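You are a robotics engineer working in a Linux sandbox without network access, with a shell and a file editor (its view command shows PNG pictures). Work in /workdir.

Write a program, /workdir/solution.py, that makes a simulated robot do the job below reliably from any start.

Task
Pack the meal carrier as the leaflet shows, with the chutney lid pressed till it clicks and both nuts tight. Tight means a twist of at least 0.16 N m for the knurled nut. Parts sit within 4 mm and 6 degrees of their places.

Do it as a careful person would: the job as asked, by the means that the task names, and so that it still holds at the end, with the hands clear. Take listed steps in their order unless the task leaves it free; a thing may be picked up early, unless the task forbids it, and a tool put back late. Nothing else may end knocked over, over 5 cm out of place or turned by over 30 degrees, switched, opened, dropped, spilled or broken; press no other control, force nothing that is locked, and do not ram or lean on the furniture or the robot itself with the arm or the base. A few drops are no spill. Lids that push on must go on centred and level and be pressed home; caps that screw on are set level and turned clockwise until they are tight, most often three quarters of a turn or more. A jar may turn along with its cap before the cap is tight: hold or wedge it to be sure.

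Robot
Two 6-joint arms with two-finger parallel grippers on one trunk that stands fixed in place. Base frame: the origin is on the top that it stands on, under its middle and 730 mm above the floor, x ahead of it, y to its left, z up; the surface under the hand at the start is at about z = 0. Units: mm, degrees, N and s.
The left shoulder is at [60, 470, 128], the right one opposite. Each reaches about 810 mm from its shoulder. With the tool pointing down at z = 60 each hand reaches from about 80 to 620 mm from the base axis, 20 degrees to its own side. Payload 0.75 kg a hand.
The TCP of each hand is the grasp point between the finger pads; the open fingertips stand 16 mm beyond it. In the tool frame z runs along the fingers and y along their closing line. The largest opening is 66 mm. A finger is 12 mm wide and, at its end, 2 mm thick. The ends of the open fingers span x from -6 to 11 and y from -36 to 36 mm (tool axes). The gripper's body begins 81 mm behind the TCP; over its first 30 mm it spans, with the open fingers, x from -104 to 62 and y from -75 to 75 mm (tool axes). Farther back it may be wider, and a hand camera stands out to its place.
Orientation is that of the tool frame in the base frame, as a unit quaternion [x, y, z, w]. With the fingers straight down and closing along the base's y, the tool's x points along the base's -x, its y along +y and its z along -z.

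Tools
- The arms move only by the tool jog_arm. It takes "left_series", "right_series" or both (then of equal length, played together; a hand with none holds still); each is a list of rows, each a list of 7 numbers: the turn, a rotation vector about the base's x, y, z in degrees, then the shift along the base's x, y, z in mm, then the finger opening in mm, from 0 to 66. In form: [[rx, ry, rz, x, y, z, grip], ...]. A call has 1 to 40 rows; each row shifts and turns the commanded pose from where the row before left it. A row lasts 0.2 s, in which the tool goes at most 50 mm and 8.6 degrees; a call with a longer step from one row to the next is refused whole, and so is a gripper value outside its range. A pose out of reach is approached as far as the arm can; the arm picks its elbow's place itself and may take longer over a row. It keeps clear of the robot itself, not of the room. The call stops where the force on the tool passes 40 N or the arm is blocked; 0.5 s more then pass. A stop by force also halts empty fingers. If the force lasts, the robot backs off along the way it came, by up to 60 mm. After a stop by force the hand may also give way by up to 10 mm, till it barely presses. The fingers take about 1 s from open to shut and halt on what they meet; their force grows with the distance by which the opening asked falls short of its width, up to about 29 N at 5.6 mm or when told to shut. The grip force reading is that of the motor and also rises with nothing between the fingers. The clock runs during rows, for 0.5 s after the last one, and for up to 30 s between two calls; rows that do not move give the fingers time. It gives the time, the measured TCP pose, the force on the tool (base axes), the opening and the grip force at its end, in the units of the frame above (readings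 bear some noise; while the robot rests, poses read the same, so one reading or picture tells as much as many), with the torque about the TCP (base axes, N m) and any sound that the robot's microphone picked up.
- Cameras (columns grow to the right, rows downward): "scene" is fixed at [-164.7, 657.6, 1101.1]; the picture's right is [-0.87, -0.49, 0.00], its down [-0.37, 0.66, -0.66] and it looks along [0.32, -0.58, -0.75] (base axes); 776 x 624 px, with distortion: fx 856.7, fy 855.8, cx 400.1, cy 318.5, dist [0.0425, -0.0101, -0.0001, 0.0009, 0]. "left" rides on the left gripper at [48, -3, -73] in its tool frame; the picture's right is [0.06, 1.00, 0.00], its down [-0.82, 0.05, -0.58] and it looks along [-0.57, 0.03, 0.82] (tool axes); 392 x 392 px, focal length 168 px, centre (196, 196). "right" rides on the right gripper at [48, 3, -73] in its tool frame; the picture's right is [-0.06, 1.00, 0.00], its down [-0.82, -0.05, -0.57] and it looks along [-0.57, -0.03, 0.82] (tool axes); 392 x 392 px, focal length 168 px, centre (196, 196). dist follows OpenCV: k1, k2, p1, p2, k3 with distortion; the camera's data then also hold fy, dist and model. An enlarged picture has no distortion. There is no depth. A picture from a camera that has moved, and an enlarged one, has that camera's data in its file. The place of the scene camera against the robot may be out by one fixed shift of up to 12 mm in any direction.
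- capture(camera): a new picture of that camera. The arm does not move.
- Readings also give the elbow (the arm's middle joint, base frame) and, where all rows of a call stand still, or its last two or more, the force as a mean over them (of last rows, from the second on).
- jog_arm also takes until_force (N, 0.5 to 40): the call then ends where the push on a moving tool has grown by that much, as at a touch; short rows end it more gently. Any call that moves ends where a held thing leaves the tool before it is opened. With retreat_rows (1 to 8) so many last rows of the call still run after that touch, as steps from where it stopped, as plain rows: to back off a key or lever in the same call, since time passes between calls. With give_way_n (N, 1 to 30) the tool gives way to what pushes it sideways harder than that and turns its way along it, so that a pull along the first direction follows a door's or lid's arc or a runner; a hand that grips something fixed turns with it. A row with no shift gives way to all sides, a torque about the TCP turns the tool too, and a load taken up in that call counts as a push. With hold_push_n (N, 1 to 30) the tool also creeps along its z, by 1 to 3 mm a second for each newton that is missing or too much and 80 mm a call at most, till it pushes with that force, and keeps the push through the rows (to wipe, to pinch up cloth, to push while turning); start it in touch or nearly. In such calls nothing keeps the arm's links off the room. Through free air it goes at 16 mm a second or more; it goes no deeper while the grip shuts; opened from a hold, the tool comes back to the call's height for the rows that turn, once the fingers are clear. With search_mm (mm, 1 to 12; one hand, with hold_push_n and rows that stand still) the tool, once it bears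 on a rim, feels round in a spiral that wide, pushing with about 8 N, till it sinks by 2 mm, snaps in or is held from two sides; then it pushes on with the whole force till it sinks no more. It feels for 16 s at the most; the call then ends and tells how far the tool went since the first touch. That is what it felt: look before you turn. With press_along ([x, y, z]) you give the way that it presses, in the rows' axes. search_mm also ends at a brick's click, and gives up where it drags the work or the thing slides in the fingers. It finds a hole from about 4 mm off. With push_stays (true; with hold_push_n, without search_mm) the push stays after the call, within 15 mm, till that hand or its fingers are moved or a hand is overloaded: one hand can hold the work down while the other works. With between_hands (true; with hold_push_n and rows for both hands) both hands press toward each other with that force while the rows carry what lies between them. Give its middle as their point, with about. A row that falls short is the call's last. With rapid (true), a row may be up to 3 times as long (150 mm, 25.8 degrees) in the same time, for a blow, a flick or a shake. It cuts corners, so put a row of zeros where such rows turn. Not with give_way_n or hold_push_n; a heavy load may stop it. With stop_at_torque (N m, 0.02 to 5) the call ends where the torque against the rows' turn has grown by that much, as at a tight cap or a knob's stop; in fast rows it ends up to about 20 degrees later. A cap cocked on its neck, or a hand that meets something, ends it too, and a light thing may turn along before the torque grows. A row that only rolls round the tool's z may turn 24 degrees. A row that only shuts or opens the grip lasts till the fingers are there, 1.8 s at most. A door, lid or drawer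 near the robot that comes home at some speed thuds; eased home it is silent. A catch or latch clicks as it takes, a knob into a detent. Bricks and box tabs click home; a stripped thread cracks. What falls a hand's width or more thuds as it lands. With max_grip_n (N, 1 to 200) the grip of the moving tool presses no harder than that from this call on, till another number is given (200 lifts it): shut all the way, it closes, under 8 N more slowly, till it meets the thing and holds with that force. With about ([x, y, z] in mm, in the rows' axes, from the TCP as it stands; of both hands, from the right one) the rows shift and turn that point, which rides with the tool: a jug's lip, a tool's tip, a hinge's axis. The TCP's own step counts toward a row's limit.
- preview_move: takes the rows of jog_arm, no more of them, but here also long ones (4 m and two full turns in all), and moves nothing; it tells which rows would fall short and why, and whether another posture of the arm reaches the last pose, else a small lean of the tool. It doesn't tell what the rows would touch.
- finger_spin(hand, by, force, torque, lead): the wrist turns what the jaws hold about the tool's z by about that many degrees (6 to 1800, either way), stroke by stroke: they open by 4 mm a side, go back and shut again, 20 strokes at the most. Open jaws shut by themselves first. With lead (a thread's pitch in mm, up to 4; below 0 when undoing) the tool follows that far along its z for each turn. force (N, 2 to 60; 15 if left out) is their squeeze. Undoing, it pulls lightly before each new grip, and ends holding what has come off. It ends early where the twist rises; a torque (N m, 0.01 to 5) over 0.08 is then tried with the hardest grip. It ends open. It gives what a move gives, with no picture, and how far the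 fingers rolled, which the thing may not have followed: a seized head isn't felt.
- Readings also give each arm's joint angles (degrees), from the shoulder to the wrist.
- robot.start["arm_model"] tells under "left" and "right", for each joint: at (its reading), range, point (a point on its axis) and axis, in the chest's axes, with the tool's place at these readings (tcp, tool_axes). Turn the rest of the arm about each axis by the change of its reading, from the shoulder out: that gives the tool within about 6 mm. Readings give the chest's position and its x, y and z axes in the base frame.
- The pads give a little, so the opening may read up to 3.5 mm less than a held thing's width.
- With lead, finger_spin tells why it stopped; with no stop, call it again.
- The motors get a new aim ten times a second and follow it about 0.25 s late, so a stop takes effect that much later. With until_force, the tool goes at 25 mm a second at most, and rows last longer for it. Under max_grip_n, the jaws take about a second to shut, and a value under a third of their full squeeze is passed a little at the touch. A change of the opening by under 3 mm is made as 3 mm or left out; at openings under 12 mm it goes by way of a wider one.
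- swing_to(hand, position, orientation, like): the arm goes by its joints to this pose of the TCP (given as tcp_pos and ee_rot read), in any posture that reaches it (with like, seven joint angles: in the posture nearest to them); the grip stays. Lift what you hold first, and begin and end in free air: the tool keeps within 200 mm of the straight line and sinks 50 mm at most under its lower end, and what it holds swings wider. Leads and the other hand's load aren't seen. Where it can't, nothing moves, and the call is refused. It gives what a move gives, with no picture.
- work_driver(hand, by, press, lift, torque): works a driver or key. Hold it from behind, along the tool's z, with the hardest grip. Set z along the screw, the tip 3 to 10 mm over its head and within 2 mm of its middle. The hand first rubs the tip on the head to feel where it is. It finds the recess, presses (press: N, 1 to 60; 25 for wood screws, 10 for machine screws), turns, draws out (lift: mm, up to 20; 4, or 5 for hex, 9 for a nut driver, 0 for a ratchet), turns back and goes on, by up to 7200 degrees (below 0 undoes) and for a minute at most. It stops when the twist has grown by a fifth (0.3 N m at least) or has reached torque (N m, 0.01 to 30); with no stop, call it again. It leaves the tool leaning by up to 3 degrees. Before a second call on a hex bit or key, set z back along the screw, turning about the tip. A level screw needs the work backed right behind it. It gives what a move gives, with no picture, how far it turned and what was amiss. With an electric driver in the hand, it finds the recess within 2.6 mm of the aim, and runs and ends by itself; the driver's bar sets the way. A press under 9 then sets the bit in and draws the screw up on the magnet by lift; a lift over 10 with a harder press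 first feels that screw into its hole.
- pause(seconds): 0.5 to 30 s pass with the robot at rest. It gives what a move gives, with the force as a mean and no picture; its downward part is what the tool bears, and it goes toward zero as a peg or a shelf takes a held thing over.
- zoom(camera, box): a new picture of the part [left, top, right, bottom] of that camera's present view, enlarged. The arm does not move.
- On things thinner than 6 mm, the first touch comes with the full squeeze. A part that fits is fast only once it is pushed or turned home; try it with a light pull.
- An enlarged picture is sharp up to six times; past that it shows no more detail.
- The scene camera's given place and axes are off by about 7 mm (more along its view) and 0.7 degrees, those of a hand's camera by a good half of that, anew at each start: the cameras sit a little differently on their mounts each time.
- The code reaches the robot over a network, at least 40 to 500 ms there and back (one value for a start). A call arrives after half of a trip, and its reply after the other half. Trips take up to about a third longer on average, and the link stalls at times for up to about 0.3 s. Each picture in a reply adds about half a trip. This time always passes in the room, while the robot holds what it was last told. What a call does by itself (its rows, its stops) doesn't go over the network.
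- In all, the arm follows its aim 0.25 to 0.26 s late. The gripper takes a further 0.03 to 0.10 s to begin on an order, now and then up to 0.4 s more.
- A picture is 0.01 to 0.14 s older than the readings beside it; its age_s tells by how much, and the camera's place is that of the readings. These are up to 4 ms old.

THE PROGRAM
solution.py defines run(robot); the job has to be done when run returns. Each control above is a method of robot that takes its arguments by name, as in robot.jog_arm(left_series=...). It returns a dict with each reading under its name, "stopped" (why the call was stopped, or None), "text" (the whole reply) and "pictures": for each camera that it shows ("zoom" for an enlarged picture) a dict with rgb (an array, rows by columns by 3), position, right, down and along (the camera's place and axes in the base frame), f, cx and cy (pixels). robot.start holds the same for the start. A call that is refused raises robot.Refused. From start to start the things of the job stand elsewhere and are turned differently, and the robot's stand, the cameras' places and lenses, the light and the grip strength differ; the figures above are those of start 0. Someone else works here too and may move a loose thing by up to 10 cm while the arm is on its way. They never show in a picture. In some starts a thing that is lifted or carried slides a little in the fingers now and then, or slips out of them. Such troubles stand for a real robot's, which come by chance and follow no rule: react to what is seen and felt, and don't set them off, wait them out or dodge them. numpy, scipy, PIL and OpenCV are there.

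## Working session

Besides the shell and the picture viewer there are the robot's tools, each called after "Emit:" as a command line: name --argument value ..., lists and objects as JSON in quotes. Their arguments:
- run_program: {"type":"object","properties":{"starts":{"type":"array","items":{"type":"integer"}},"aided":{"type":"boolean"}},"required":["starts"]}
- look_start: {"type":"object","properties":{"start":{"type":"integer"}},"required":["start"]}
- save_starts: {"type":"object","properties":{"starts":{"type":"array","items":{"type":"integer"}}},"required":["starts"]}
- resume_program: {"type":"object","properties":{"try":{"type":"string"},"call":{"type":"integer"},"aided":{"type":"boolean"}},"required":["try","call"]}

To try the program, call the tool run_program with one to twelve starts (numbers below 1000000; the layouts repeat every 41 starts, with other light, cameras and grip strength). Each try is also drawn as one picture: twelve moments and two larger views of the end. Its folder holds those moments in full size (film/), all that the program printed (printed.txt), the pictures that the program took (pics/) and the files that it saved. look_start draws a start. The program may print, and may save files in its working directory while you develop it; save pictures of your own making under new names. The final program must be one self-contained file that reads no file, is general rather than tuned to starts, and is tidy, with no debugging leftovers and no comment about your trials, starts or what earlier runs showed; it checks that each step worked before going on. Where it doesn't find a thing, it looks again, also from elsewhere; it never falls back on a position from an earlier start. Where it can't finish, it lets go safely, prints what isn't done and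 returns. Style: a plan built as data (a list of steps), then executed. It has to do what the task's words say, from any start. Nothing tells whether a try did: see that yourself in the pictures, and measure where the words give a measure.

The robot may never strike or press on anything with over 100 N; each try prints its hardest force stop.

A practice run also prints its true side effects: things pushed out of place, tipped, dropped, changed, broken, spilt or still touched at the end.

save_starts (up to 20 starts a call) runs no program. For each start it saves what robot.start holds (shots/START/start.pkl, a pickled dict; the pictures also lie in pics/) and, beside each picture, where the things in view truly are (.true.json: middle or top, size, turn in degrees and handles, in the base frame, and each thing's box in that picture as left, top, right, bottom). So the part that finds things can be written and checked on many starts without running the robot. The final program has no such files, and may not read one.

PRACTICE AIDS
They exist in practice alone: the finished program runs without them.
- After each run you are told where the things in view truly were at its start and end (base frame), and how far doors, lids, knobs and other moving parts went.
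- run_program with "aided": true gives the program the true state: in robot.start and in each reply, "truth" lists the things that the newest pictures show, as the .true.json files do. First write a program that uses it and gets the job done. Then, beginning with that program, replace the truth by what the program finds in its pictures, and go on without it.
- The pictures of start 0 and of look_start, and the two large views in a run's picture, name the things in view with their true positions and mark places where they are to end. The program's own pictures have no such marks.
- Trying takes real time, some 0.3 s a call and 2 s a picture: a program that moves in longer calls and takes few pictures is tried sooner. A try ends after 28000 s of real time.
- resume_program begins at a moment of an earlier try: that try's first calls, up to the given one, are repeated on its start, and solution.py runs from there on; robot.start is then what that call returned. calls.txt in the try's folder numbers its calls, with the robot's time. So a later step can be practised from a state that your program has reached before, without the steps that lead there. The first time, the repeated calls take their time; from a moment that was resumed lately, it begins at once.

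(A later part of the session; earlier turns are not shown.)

View /tmp/m.png

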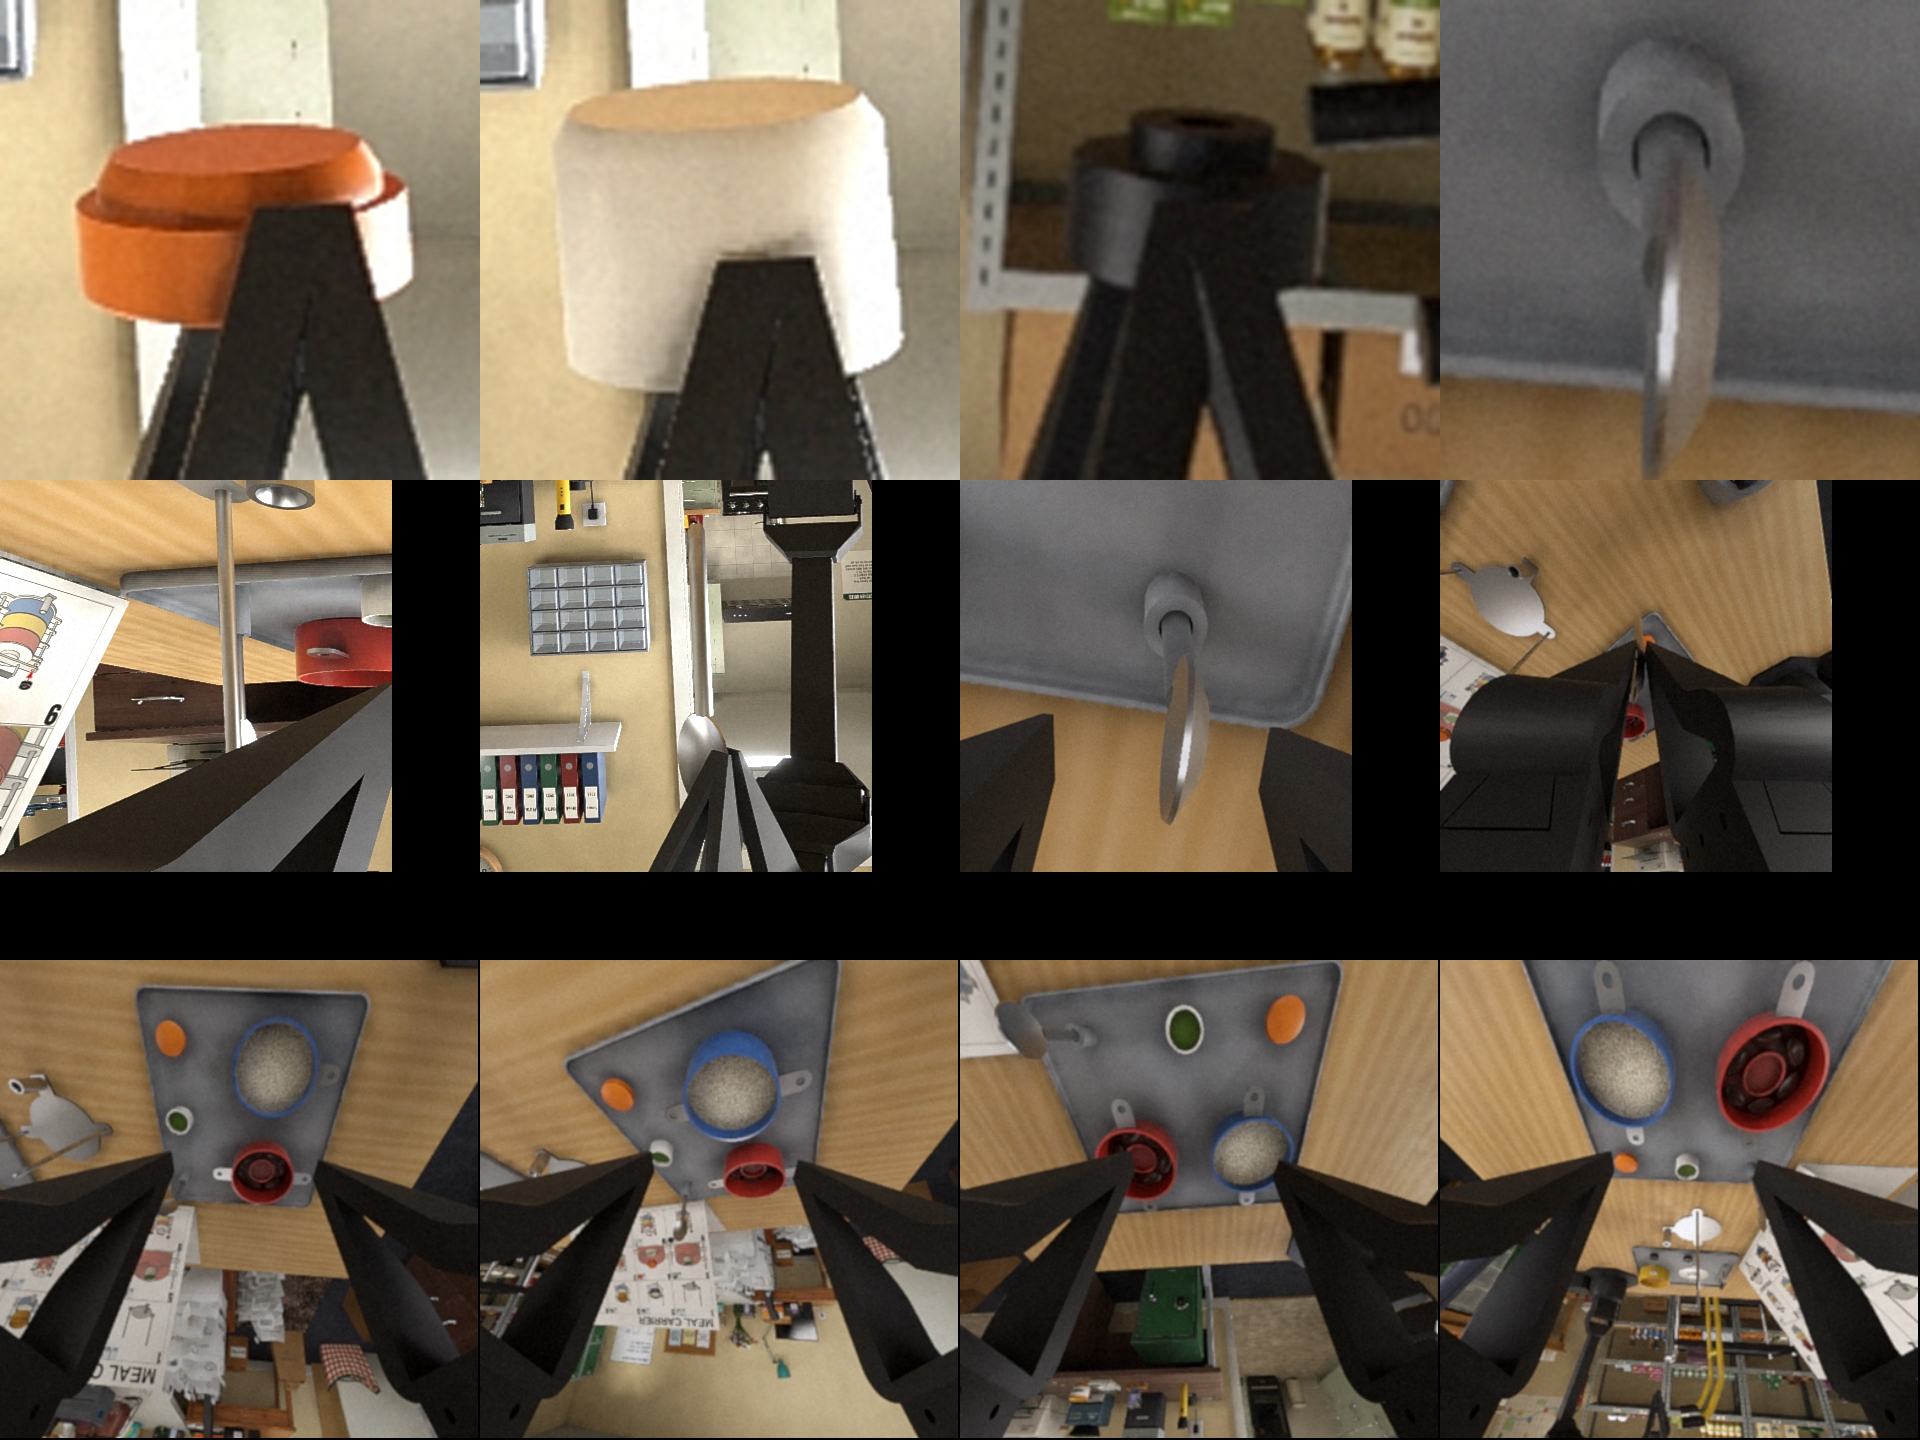

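```bash
cd /workdir && ls . src dev runs && cat build.sh && cat src/00_head.py src/10_geometry.py src/20_parts.py
```

```text
.:
build.sh
dev
montage.py
pics
runs
shots
solution.py
src
start0

dev:
armerr.py
armfit.py
base0.py
bench.py
cell1.py
fingers.py
fitgeo.py
fitgeo2.py
fric.py
fric2.py
fric_an.py
geo.py
hooks.py
kin.py
lib.py
mech1.py
show.py
under.py

runs:
002_start0
003_start0
004_start0
005_start13
005_start14
005_start18
006_start1
006_start2
007_start0
008_start0
008_start3
009_start3
010_start5
010_start6
011_start7
011_start8

src:
00_head.py
10_geometry.py
20_parts.py
30_vision.py
40_arm.py
#!/bin/bash
# build.sh final | build.sh dev [extra files]
cd /workdir
if [ "$1" = final ]; then cat src/*.py > solution.py; else shift; cat src/*.py "$@" dev/hooks.py > solution.py; fi
python -c "compile(open('solution.py').read(),'s','exec')"
"""Packs the meal carrier: three tins, chutney pot and lid, carrier lid, handle, two nuts and the spoon."""

import cv2
import numpy as np
from scipy.ndimage import gaussian_filter1d
from scipy.optimize import least_squares
from scipy.spatial.transform import Rotation

# ---------------------------------------------------------------- geometry

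X, Y, Z = np.eye(3)
inv = np.linalg.inv
norm = np.linalg.norm


def pose(rotation=np.eye(3), place=(0, 0, 0)):
    T = np.eye(4)
    T[:3, :3], T[:3, 3] = rotation, place
    return T


def shift(x=0.0, y=0.0, z=0.0):
    return pose(place=(x, y, z))


def turn(axis, degrees):
    axis = np.asarray(axis, float)
    return pose(Rotation.from_rotvec(axis / norm(axis) * np.radians(degrees)).as_matrix())


def upright(place, yaw):
    return shift(*place) @ turn(Z, yaw)


def apply(T, points):
    return np.asarray(points, float) @ T[:3, :3].T + T[:3, 3]


def twist(vector, origin):
    """The motion that turns by vector[:3] (radians) about origin and shifts by vector[3:]."""
    R = Rotation.from_rotvec(vector[:3]).as_matrix()
    return pose(R, origin - R @ origin + vector[3:])


def difference(goal, now):
    """The turn (radians) and the shift of the origin that lead from one pose to another."""
    return np.r_[Rotation.from_matrix(goal[:3, :3] @ now[:3, :3].T).as_rotvec(), goal[:3, 3] - now[:3, 3]]


def blend(a, b, share):
    return twist(share * difference(b, a), a[:3, 3]) @ a


def yaw_of(T):
    return np.degrees(np.arctan2(T[1, 0], T[0, 0]))


def tilt_of(T):
    return np.degrees(np.arccos(np.clip(T[2, 2], -1, 1)))


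def wrap(degrees, period=360):
    return (degrees + period / 2) % period - period / 2


class Prism:
    """An upright solid: a disc or ring at a, or a bar from a to b, between two heights."""

    def __init__(self, a, radius, low, high, b=None, bore=0, holes=(), square=False, rims=(1, 1), drawn=True,
                 place=np.eye(4)):
        self.a = np.array(a, float)
        span = np.zeros(2) if b is None else np.array(b, float) - self.a
        self.length = norm(span)
        self.along = span / self.length if self.length else np.array([1.0, 0.0])
        self.across = np.array([-self.along[1], self.along[0]])
        self.radius, self.low, self.high, self.bore = radius, low, high, bore
        self.holes, self.square, self.rims, self.drawn = holes, square, rims, drawn
        self.place, self.unplace = place, inv(place)

    def edges(self, eye, step):
        """Points on the edges and outlines seen from eye, each with its tangent and outward normal."""
        eye, found = apply(self.unplace, eye), [np.zeros((0, 9))]

        def arc(centre, radius, z, start, sweep, outward=1):
            n = int(max(5 * sweep / np.pi, sweep * radius / step))
            t = start + (np.arange(n) + 0.5) / n * sweep
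            out = np.c_[np.cos(t), np.sin(t), 0 * t]
            found.append(np.c_[np.r_[centre, z] + radius * out, np.cross(Z, out), outward * out])

        def line(p, q, out):
            n = max(2, int(norm(q - p) / step))
            t = (np.arange(n)[:, None] + 0.5) / n
            found.append(np.c_[p + t * (q - p), np.tile(np.r_[(q - p) / norm(q - p), out, 0], (n, 1))])

        b, side = self.a + self.length * self.along, self.radius * self.across
        heading = np.arctan2(self.along[1], self.along[0])
        for z in [z for z, rim in zip((self.low, self.high), self.rims) if rim and self.drawn]:
            for sign, end in ((1, b), (-1, self.a)):
                if self.length:
                    line(np.r_[self.a + sign * side, z], np.r_[b + sign * side, z], sign * self.across)
                if self.square:
                    line(np.r_[end + side, z], np.r_[end - side, z], sign * self.along)
                else:
                    arc(end, self.radius, z, heading - sign * np.pi / 2, np.pi)
            for centre, radius in [*self.holes, *([(self.a, self.bore)] if self.bore else [])]:
                arc(centre, radius, z, 0, 2 * np.pi, -1)
        sight = eye[:2] - self.a
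        if self.drawn and not self.length and norm(sight) > self.radius:
            for sign in (1, -1):
                t = np.arctan2(sight[1], sight[0]) + sign * np.arccos(self.radius / norm(sight))
                out = np.array([np.cos(t), np.sin(t)])
                foot = self.a + self.radius * out
                line(np.r_[foot, self.low], np.r_[foot, self.high], out)
        found, R = np.vstack(found), self.place[:3, :3]
        return np.c_[apply(self.place, found[:, :3]), found[:, 3:6] @ R.T, found[:, 6:] @ R.T]

    def covers(self, xy, margin=0.0):
        u, w = (xy - self.a) @ self.along, (xy - self.a) @ self.across
        if self.square:
            return (abs(w) < self.radius - margin) & (u > margin) & (u < self.length - margin)
        r = np.hypot(w, u - np.clip(u, 0, self.length))
        inside = (r < self.radius - margin) & ((r > self.bore + margin) | (self.bore == 0))
        for centre, radius in self.holes:
            inside &= norm(xy - centre, axis=-1) > radius + margin
        return inside

    def contains(self, points):
        p = apply(self.unplace, points)
        return self.covers(p[:, :2]) & (p[:, 2] > self.low - 0.01) & (p[:, 2] < self.high + 0.01)

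    def hides(self, points, eye, margin=0.15):
        p = apply(self.unplace, points)
        ray = apply(self.unplace, eye) - p
        rise = np.where(abs(ray[:, 2]) < 1e-9, 1e-9, ray[:, 2])
        cuts = np.clip([(self.low + margin - p[:, 2]) / rise, (self.high - margin - p[:, 2]) / rise], 0, 1)
        enter, leave = cuts.min(0), cuts.max(0)
        start, run = p[:, :2] + enter[:, None] * ray[:, :2], (leave - enter)[:, None] * ray[:, :2]
        if self.length:
            hit = self.covers(start + np.linspace(0, 1, 7)[:, None, None] * run, margin).any(0)
        else:
            k = np.clip(((self.a - start) * run).sum(1) / np.maximum((run * run).sum(1), 1e-9), 0, 1)
            nearest = norm(start + k[:, None] * run - self.a, axis=1)
            farthest = np.maximum(norm(start - self.a, axis=1), norm(start + run - self.a, axis=1))
            hit = (nearest < self.radius - margin) & ((farthest > self.bore + margin) | (self.bore == 0))
        return hit & (leave > enter)


class Oval:
    """An ellipsoid with its axes along those of its part."""

    def __init__(self, centre, radii):
        self.centre, self.radii = np.array(centre, float), np.array(radii, float)

    def edges(self, eye, step):
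        sight = (eye - self.centre) / self.radii
        far = norm(sight)
        u = np.cross(sight, Z) / norm(np.cross(sight, Z))
        w = np.cross(sight / far, u)
        t = np.linspace(0, 2 * np.pi, int(5 * self.radii.max() / step), endpoint=False)[:, None]
        unit = sight / far ** 2 + np.sqrt(max(1 - far ** -2, 0)) * (np.cos(t) * u + np.sin(t) * w)
        tangent, out = (np.cos(t) * w - np.sin(t) * u) * self.radii, unit / self.radii
        return np.c_[self.centre + unit * self.radii, tangent / norm(tangent, axis=1)[:, None],
                     out / norm(out, axis=1)[:, None]]

    def contains(self, points):
        return norm((points - self.centre) / self.radii, axis=1) < 1

    def hides(self, points, eye):
        p, ray = (points - self.centre) / self.radii, (eye - points) / self.radii
        k = np.clip(-(p * ray).sum(1) / (ray * ray).sum(1), 0, 1)
        return norm(p + k[:, None] * ray, axis=1) < 0.98


# ---------------------------------------------------------------- the parts
# Each part has its origin under its middle and its x axis along the line of the two rods.

SPAN, ROD_TOP, PLATE, TUBE_TOP = 72.0, 168.0, 5.0, 45.0
TIN_RADIUS, TIN_HEIGHT, EAR = 52.5, 42.0, 30.0
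TRAY_FLOOR = 4.0
MIDDLE = (0, 0)
RODS = ((-SPAN, 0), (SPAN, 0))
TUBE = (0, -72.0)


def ears(low, root):
    return [Prism((np.sign(rod[0]) * root, 0), 11, low, low + 3, b=rod, holes=[(rod, 4.45)]) for rod in RODS]


def tin(filling):
    return [Prism(MIDDLE, TIN_RADIUS, 2.5, TIN_HEIGHT, bore=48.9), *ears(EAR, 60.6),
            Prism(MIDDLE, 50, 0, filling, drawn=False)]


SHAPES = {
    "frame": [Prism(MIDDLE, 55.8, 0, PLATE), Prism(RODS[0], 11, 0, PLATE, b=RODS[1]),
              Prism(MIDDLE, 11, 0, PLATE, b=(0, -83), square=True), Prism(TUBE, 8.5, PLATE, TUBE_TOP, bore=6.6),
              *[Prism(rod, 3, PLATE, ROD_TOP - 0.5, rims=(0, 1)) for rod in RODS]],
    "rice tin": tin(25),
    "lentil tin": tin(25),
    "date tin": tin(3) + [Prism(MIDDLE, 22.5, 3, 14.5, bore=19.5, rims=(0, 1))],
    "chutney pot": [Prism(MIDDLE, 18.5, 0, 26, bore=15.85), Prism(MIDDLE, 17, 0, 19, drawn=False)],
    "chutney lid": [Prism(MIDDLE, 18, 5, 14.1)],
    "carrier lid": [Prism(MIDDLE, 51.9, 0, 3), Prism(MIDDLE, 22, 3, 14.9), *ears(0, 45)],
    "handle": [Prism(RODS[0], 11, 0, 5, b=RODS[1], holes=[(rod, 4.5) for rod in RODS]),
               Prism(MIDDLE, 6.9, -24, 24, place=shift(z=40) @ turn(Y, 90)),
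               *[Prism((x, 0), 2.9, 5, 32, rims=(0, 0)) for x in (-31.2, 31.2)]],
    "nut": [Prism(MIDDLE, 13.65, 4, 15, bore=3.25)],
    "spoon": [Prism(MIDDLE, 4, 0, 84, rims=(0, 0)), Oval((0, 0, 105), (15, 4, 22))],
}


class Part:
    def __init__(self, name, kind=None, place=None):
        self.name, self.kind, self.pose = name, kind or name, place
        self.shapes = SHAPES[self.kind]

    def edges(self, eye, step):
        """The part's edge points and tangents in the base frame, less those inside the part itself."""
        found = np.vstack([shape.edges(apply(inv(self.pose), eye), step) for shape in self.shapes])
        for shape in self.shapes:
            found = found[~shape.contains(found[:, :3] + 0.6 * found[:, 6:])]
        return apply(self.pose, found[:, :3]), found[:, 3:6] @ self.pose[:3, :3].T

    def hides(self, points, eye):
        back = inv(self.pose)
        points, eye = apply(back, points), apply(back, eye)
        return np.any([shape.hides(points, eye) for shape in self.shapes], axis=0)
```

```bash
cd /workdir && cat src/30_vision.py
```

```text
# ---------------------------------------------------------------- fitting the parts' edges to pictures

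class View:
    """A picture and the place of its camera (x right, y down, z along its view)."""

    def __init__(self, picture, place, angles=None):
        self.rgb, self.pose, self.angles = picture["rgb"], place, angles
        self.focal, self.centre = picture["f"], np.array([picture["cx"], picture["cy"]])
        self.size = np.array(self.rgb.shape[1::-1])
        self.image = 16 * np.sqrt(self.rgb.astype(np.float32) + 4)
        self.clear = np.ones(self.rgb.shape[:2], np.uint8)
        self.maps = {}
        self.gx, self.gy = self.slopes(0.8)
        self.grain = max(1.0, float(np.percentile(np.sqrt((self.gx ** 2 + self.gy ** 2).sum(2)), 30)))

    def slopes(self, blur):
        smooth = cv2.GaussianBlur(self.image, (0, 0), blur)
        return [cv2.Sobel(smooth, -1, *order, ksize=1) / 2 for order in ((1, 0), (0, 1))]

    @property
    def eye(self):
        return self.pose[:3, 3]

    def project(self, points):
        local = apply(inv(self.pose), points)
        return local[..., :2] / np.maximum(local[..., 2:], 1.0) * self.focal + self.centre, local[..., 2]

    def shows(self, pixels, border=3):
        inside = ((pixels > border) & (pixels < self.size - border)).all(-1)
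        at = np.clip(pixels, 0, self.size - 1).astype(int)
        return inside & (self.clear[at[..., 1], at[..., 0]] > 0)

    def edge_map(self, blur):
        """Sharp edges (not soft shadows), thinned, as (cos, sin) of twice their direction, spread by blur pixels."""
        if 0 not in self.maps:
            xx, yy, xy = (self.gx ** 2).sum(2), (self.gy ** 2).sum(2), (self.gx * self.gy).sum(2)
            slope, double = np.hypot(xx - yy, 2 * xy) ** 0.5, np.arctan2(2 * xy, xx - yy)
            v, u = np.indices(slope.shape, np.float32)
            du, dv = np.cos(double / 2), np.sin(double / 2)
            crest = np.all([slope >= cv2.remap(slope, u + s * du, v + s * dv, cv2.INTER_LINEAR) for s in (1, -1)], 0)
            power = np.maximum(slope - norm(np.dstack(self.slopes(3.5)), axis=2), 0) ** 2
            weight = crest * self.clear * power / (power + (2.5 * self.grain) ** 2)
            self.maps[0] = np.dstack([weight * np.cos(double), weight * np.sin(double)]).astype(np.float32)
        if blur not in self.maps:
            spread = cv2.GaussianBlur(self.maps[0], (0, 0), blur) * np.float32(2.5 * blur)
            self.maps[blur] = spread / np.maximum(1, norm(spread, axis=2, keepdims=True))
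        return self.maps[blur]

    def edge_score(self, pixels, normals, blur):
        """How well each row of pixels lies on edges that have these normals, summed over the row."""
        double = np.c_[normals[:, 0] ** 2 - normals[:, 1] ** 2, 2 * normals[:, 0] * normals[:, 1]]
        found = cv2.remap(self.edge_map(blur), (pixels - 0.5).astype(np.float32), None, cv2.INTER_LINEAR)
        return found.reshape(len(pixels), -1) @ double.astype(np.float32).ravel()

    def nearest_edges(self, pixels, normals, reach):
        """For each pixel, the offset along its normal to the likeliest edge, and that edge's weight."""
        steps = np.arange(-2 * reach - 2.5, 2 * reach + 2.6, 0.5)
        line = pixels[:, None] + steps[None, :, None] * normals[:, None] - 0.5
        tangents = normals[:, None, ::-1] * [-1, 1]
        profile = np.mean([cv2.remap(self.image, (line + k * tangents).astype(np.float32), None, cv2.INTER_LINEAR,
                                     borderMode=cv2.BORDER_REPLICATE) for k in (-1.2, 0, 1.2)], axis=0)
        slope = 2 * norm(gaussian_filter1d(profile, 1.1, axis=1, order=1), axis=2)
        before, here, after = slope[:, 2:-4], slope[:, 3:-3], slope[:, 4:-2]
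        strength = here ** 2 / (here ** 2 + (3 * self.grain) ** 2) * ((here >= before) & (here > after))
        best = (strength * np.sqrt(here) * np.exp(-0.5 * (steps[3:-3] / reach) ** 2)).argmax(1)
        pick = np.arange(len(best)), best
        bend = np.minimum(before[pick] - 2 * here[pick] + after[pick], -1e-6)
        return steps[3:-3][best] + np.clip(0.25 * (before[pick] - after[pick]) / bend, -0.3, 0.3), strength[pick]


class Freedom:
    """A way in which some parts or views may be off together: turns about origin and shifts, with their spread."""

    def __init__(self, bodies, origin, degrees=0.0, mm=0.0, axes=np.eye(3)):
        spread = np.r_[np.radians(np.broadcast_to(degrees, 3)), np.broadcast_to(mm, 3)]
        self.bodies, self.origin = list(bodies), np.array(origin, float)
        self.basis = (np.kron(np.eye(2), axes) * spread)[:, spread > 0]


def sliding(bodies, degrees, mm):
    """The freedom of things that stand on the table."""
    return Freedom(bodies, bodies[0].pose[:3, 3], (0, 0, degrees), (mm, mm, 0))


class Fit:
    """Moves parts and views within their freedoms until the parts' edges lie on those in the pictures."""

    def __init__(self, views, parts, freedoms, screens=()):
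        self.views, self.parts, self.freedoms, self.screens = views, parts, freedoms, [*parts, *screens]
        ends = np.cumsum([f.basis.shape[1] for f in freedoms])
        self.slices = [slice(end - f.basis.shape[1], end) for f, end in zip(freedoms, ends)]
        self.first = {body: body.pose for f in freedoms for body in f.bodies}
        self.state = np.zeros(ends[-1])
        self.information = np.eye(ends[-1])
        self.support, self.count = {}, {}

    def place(self, state):
        self.state = state
        for body, first in self.first.items():
            body.pose = first
        for freedom, part in zip(self.freedoms, self.slices):
            motion = twist(freedom.basis @ state[part], freedom.origin)
            for body in freedom.bodies:
                body.pose = motion @ body.pose

    def samples(self, spacing=3.0):
        """Per view and part: its visible edge pixels, their normals, and how the state moves them."""
        for view in self.views:
            for part in self.parts:
                step = spacing * norm(part.pose[:3, 3] + 15 * Z - view.eye) / view.focal
                points, tangents = part.edges(view.eye, step)
                pixels, depth = view.project(points)
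                ahead = view.project(points + 0.01 * tangents)[0] - pixels
                keep = view.shows(pixels) & (depth > 15) & (norm(ahead, axis=1) * depth > 0.002 * view.focal)
                for screen in self.screens:
                    keep[keep] = ~screen.hides(points[keep], view.eye)
                if keep.sum() < 4:
                    continue
                points, pixels, depth, ahead = points[keep], pixels[keep], depth[keep], ahead[keep]
                rays = (pixels - view.centre) / view.focal
                by_point = (view.pose[:3, :2].T - rays[:, :, None] * view.pose[:3, 2]) * (view.focal / depth)[:, None, None]
                by_state = np.zeros((len(points), 2, len(self.state)))
                for freedom, columns in zip(self.freedoms, self.slices):
                    sign = (part in freedom.bodies) - (view in freedom.bodies)
                    by_twist = np.concatenate([np.cross((points - freedom.origin)[:, None], by_point), by_point], 2)
                    by_state[:, :, columns] = sign * by_twist @ freedom.basis
                yield view, part, pixels, ahead[:, ::-1] * [-1, 1] / norm(ahead, axis=1)[:, None], by_state

    def solve(self, rounds=3):
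        """The best of several searches, and of the first guess, each one refined."""
        def merit():
            return self.quality() - 0.003 * self.state @ self.state, self.state

        found = [self.refine() and merit()]
        for seed in range(rounds):
            self.place(max(found, key=lambda entry: entry[0])[1] if seed % 2 else 0 * self.state)
            found.append(self.search(seed).refine() and merit())
        self.place(max(found, key=lambda entry: entry[0])[1])
        return self.refine((1.0, 0.8))

    def search(self, seed=0, tries=2500):
        """Tries many states, narrowing in on the best; for errors beyond the reach of refine."""
        rng = np.random.default_rng(seed)
        samples = list(self.samples(5.0))
        if not samples:
            return self
        moves = np.vstack([s[4].reshape(-1, len(self.state)) for s in samples])
        gains, axes = np.linalg.eigh(moves.T @ moves / len(moves) * 2)
        gains = np.sqrt(np.maximum(gains, 1e-9))
        blurs = [b for b in (12, 8, 5, 3, 2, 1.3, 1) if b < max(gains.max() / 3, 2.1)]
        states = rng.normal(size=(tries, len(gains))) * 1.2 * np.minimum(1, gains / blurs[0]) @ axes.T
        states[0] = 0
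        for blur in blurs:
            score = -1.0 * ((states + self.state) ** 2).sum(1)
            for view, _, pixels, normals, by_state in samples:
                moved = pixels + (states @ by_state.reshape(-1, len(gains)).T).reshape(tries, -1, 2)
                score += view.edge_score(moved, normals, blur)
            ranked = states[np.argsort(-score)[:tries // 3]]
            spots, free, best = ranked @ axes * gains, np.ones(len(ranked), bool), []
            while len(best) < 40 and free.any():
                best.append(ranked[free.argmax()])
                free &= norm(spots - spots[free.argmax()], axis=1) > 1.2 * blur
            parents = np.r_[np.arange(len(best)), (len(best) * rng.random(tries - len(best)) ** 2).astype(int)]
            jitter = rng.normal(size=states.shape) * np.minimum(0.5, 0.7 * blur / gains) @ axes.T
            jitter[:len(best)] = 0
            states = np.array(best)[parents] + jitter
        self.place(self.state + best[0])
        return self

    def refine(self, reaches=(2.0, 1.5, 1.0, 1.0, 0.8)):
        for reach in reaches:
            self.information, pull = np.eye(len(self.state)), -self.state
            self.support, self.count = {}, {}
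            for view, part, pixels, normals, by_state in self.samples():
                offset, weight = view.nearest_edges(pixels, normals, reach)
                self.support[view, part] = float(np.mean((abs(offset) < 1) * weight))
                self.count[view, part] = len(offset)
                weight = weight / (1 + (offset / (0.7 * reach)) ** 2) ** 2 / reach ** 2
                slope = np.einsum("ni,nik->nk", normals, by_state)
                self.information = self.information + slope.T @ (weight[:, None] * slope)
                pull = pull + slope.T @ (weight * offset)
            self.place(self.state + np.linalg.solve(self.information, pull))
        return self

    def quality(self, part=None, view=None):
        """The share of the visible edges that were found in the pictures."""
        keys = [key for key in self.count if view in (None, key[0]) and part in (None, key[1])]
        return sum(self.support[key] * self.count[key] for key in keys) / (sum(self.count[key] for key in keys) + 3)


def camera_pose(picture):
    axes = np.c_[picture["right"], picture["down"], picture["along"]]
    return pose(Rotation.from_matrix(axes).as_matrix(), picture["position"])


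class Fingers:
    """The straight outlines of a hand's two fingers, as its own camera sees them (tool frame)."""

    TIP = ((8.4, -0.35, 16), (-1.2, -0.35, 16))
    INNER = ((-1.2, -0.35, 16), (-17.8, 4.2, -30))
    OUTER = ((8.4, 1.2, 16), (18.1, 20.0, -30))

    def __init__(self, opening, place=np.eye(4)):
        self.opening, self.pose = opening, place

    def spread(self, points, side):
        return (np.array(points, float) + [0, self.opening / 2, 0]) * [1, side, 1]

    def edges(self, eye=None, step=None):
        lines = [(self.spread(line, side), count) for side in (1, -1)
                 for line, count in ((self.TIP, 8), (self.INNER, 25), (self.OUTER, 25))]
        points = np.vstack([a + np.linspace(0.1, 0.9, n)[:, None] * (b - a) for (a, b), n in lines])
        tangents = np.vstack([np.tile((b - a) / norm(b - a), (n, 1)) for (a, b), n in lines])
        return apply(self.pose, points), tangents @ self.pose[:3, :3].T

    def hides(self, points, eye):
        return np.zeros(len(points), bool)

    def mask(self, view):
        """Marks the pixels that the fingers cover in the hand's own picture."""
        blade = [*self.TIP, (8.4, 1.2, 16), (-27, 6, -75), (-27, 28, -75), (18.1, 20, -30), (22, 28, -48)]
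        knuckle = [(15, 2, -25), (18, 20, -30), (29, 3, -44), (29, 27, -44), (25, 3, -60), (25, 27, -60), (-25, 6, -75)]
        for side in (1, -1):
            for corners in (blade, knuckle):
                pixels = view.project(apply(self.pose, self.spread(corners, side)))[0]
                hull = cv2.convexHull(np.clip(pixels, -20000, 20000).astype(np.int32))
                cv2.fillConvexPoly(view.clear, hull, 0)
        view.clear = cv2.erode(view.clear, np.ones((7, 7), np.uint8))


def find_mount(picture, nominal, opening):
    """Where a hand's camera truly sits on the tool, from its dark fingers against the lighter room."""
    view, fingers = View(picture, nominal), Fingers(opening)
    points, tangents = fingers.edges()
    pixels = view.project(points)[0]
    normals = (view.project(points + 0.01 * tangents)[0] - pixels)[:, ::-1] * [-1, 1]
    normals /= norm(normals, axis=1)[:, None]
    for side, rows in zip((1, -1), np.split(np.arange(len(points)), 2)):
        inside = view.project(fingers.spread([(2, 6, -5)], side))[0]
        normals[rows] *= np.sign(((pixels[rows] - inside) * normals[rows]).sum(1))[:, None]
    light = np.log(cv2.GaussianBlur(picture["rgb"].max(2).astype(np.float32), (0, 0), 1) + 8)
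    best = np.zeros(3)
    for step, reach in ((1.5, 12), (0.4, 5)):
        offsets = best + step * (np.indices([2 * reach + 1] * 3).reshape(3, -1).T - reach)
        moved = view.project(points - offsets[:, None])[0]
        outer, inner = (cv2.remap(light, (moved + k * normals).astype(np.float32), None, cv2.INTER_LINEAR,
                                  borderMode=cv2.BORDER_REPLICATE) for k in (2 + step, -2 - step))
        best = offsets[np.clip(outer - inner, -1, 1).sum(1).argmax()]
    view.pose = shift(*best) @ nominal
    fit = Fit([view], [fingers], [Freedom([view], view.eye, 0.25, 5)]).refine()
    return view.pose, fit.quality()
```

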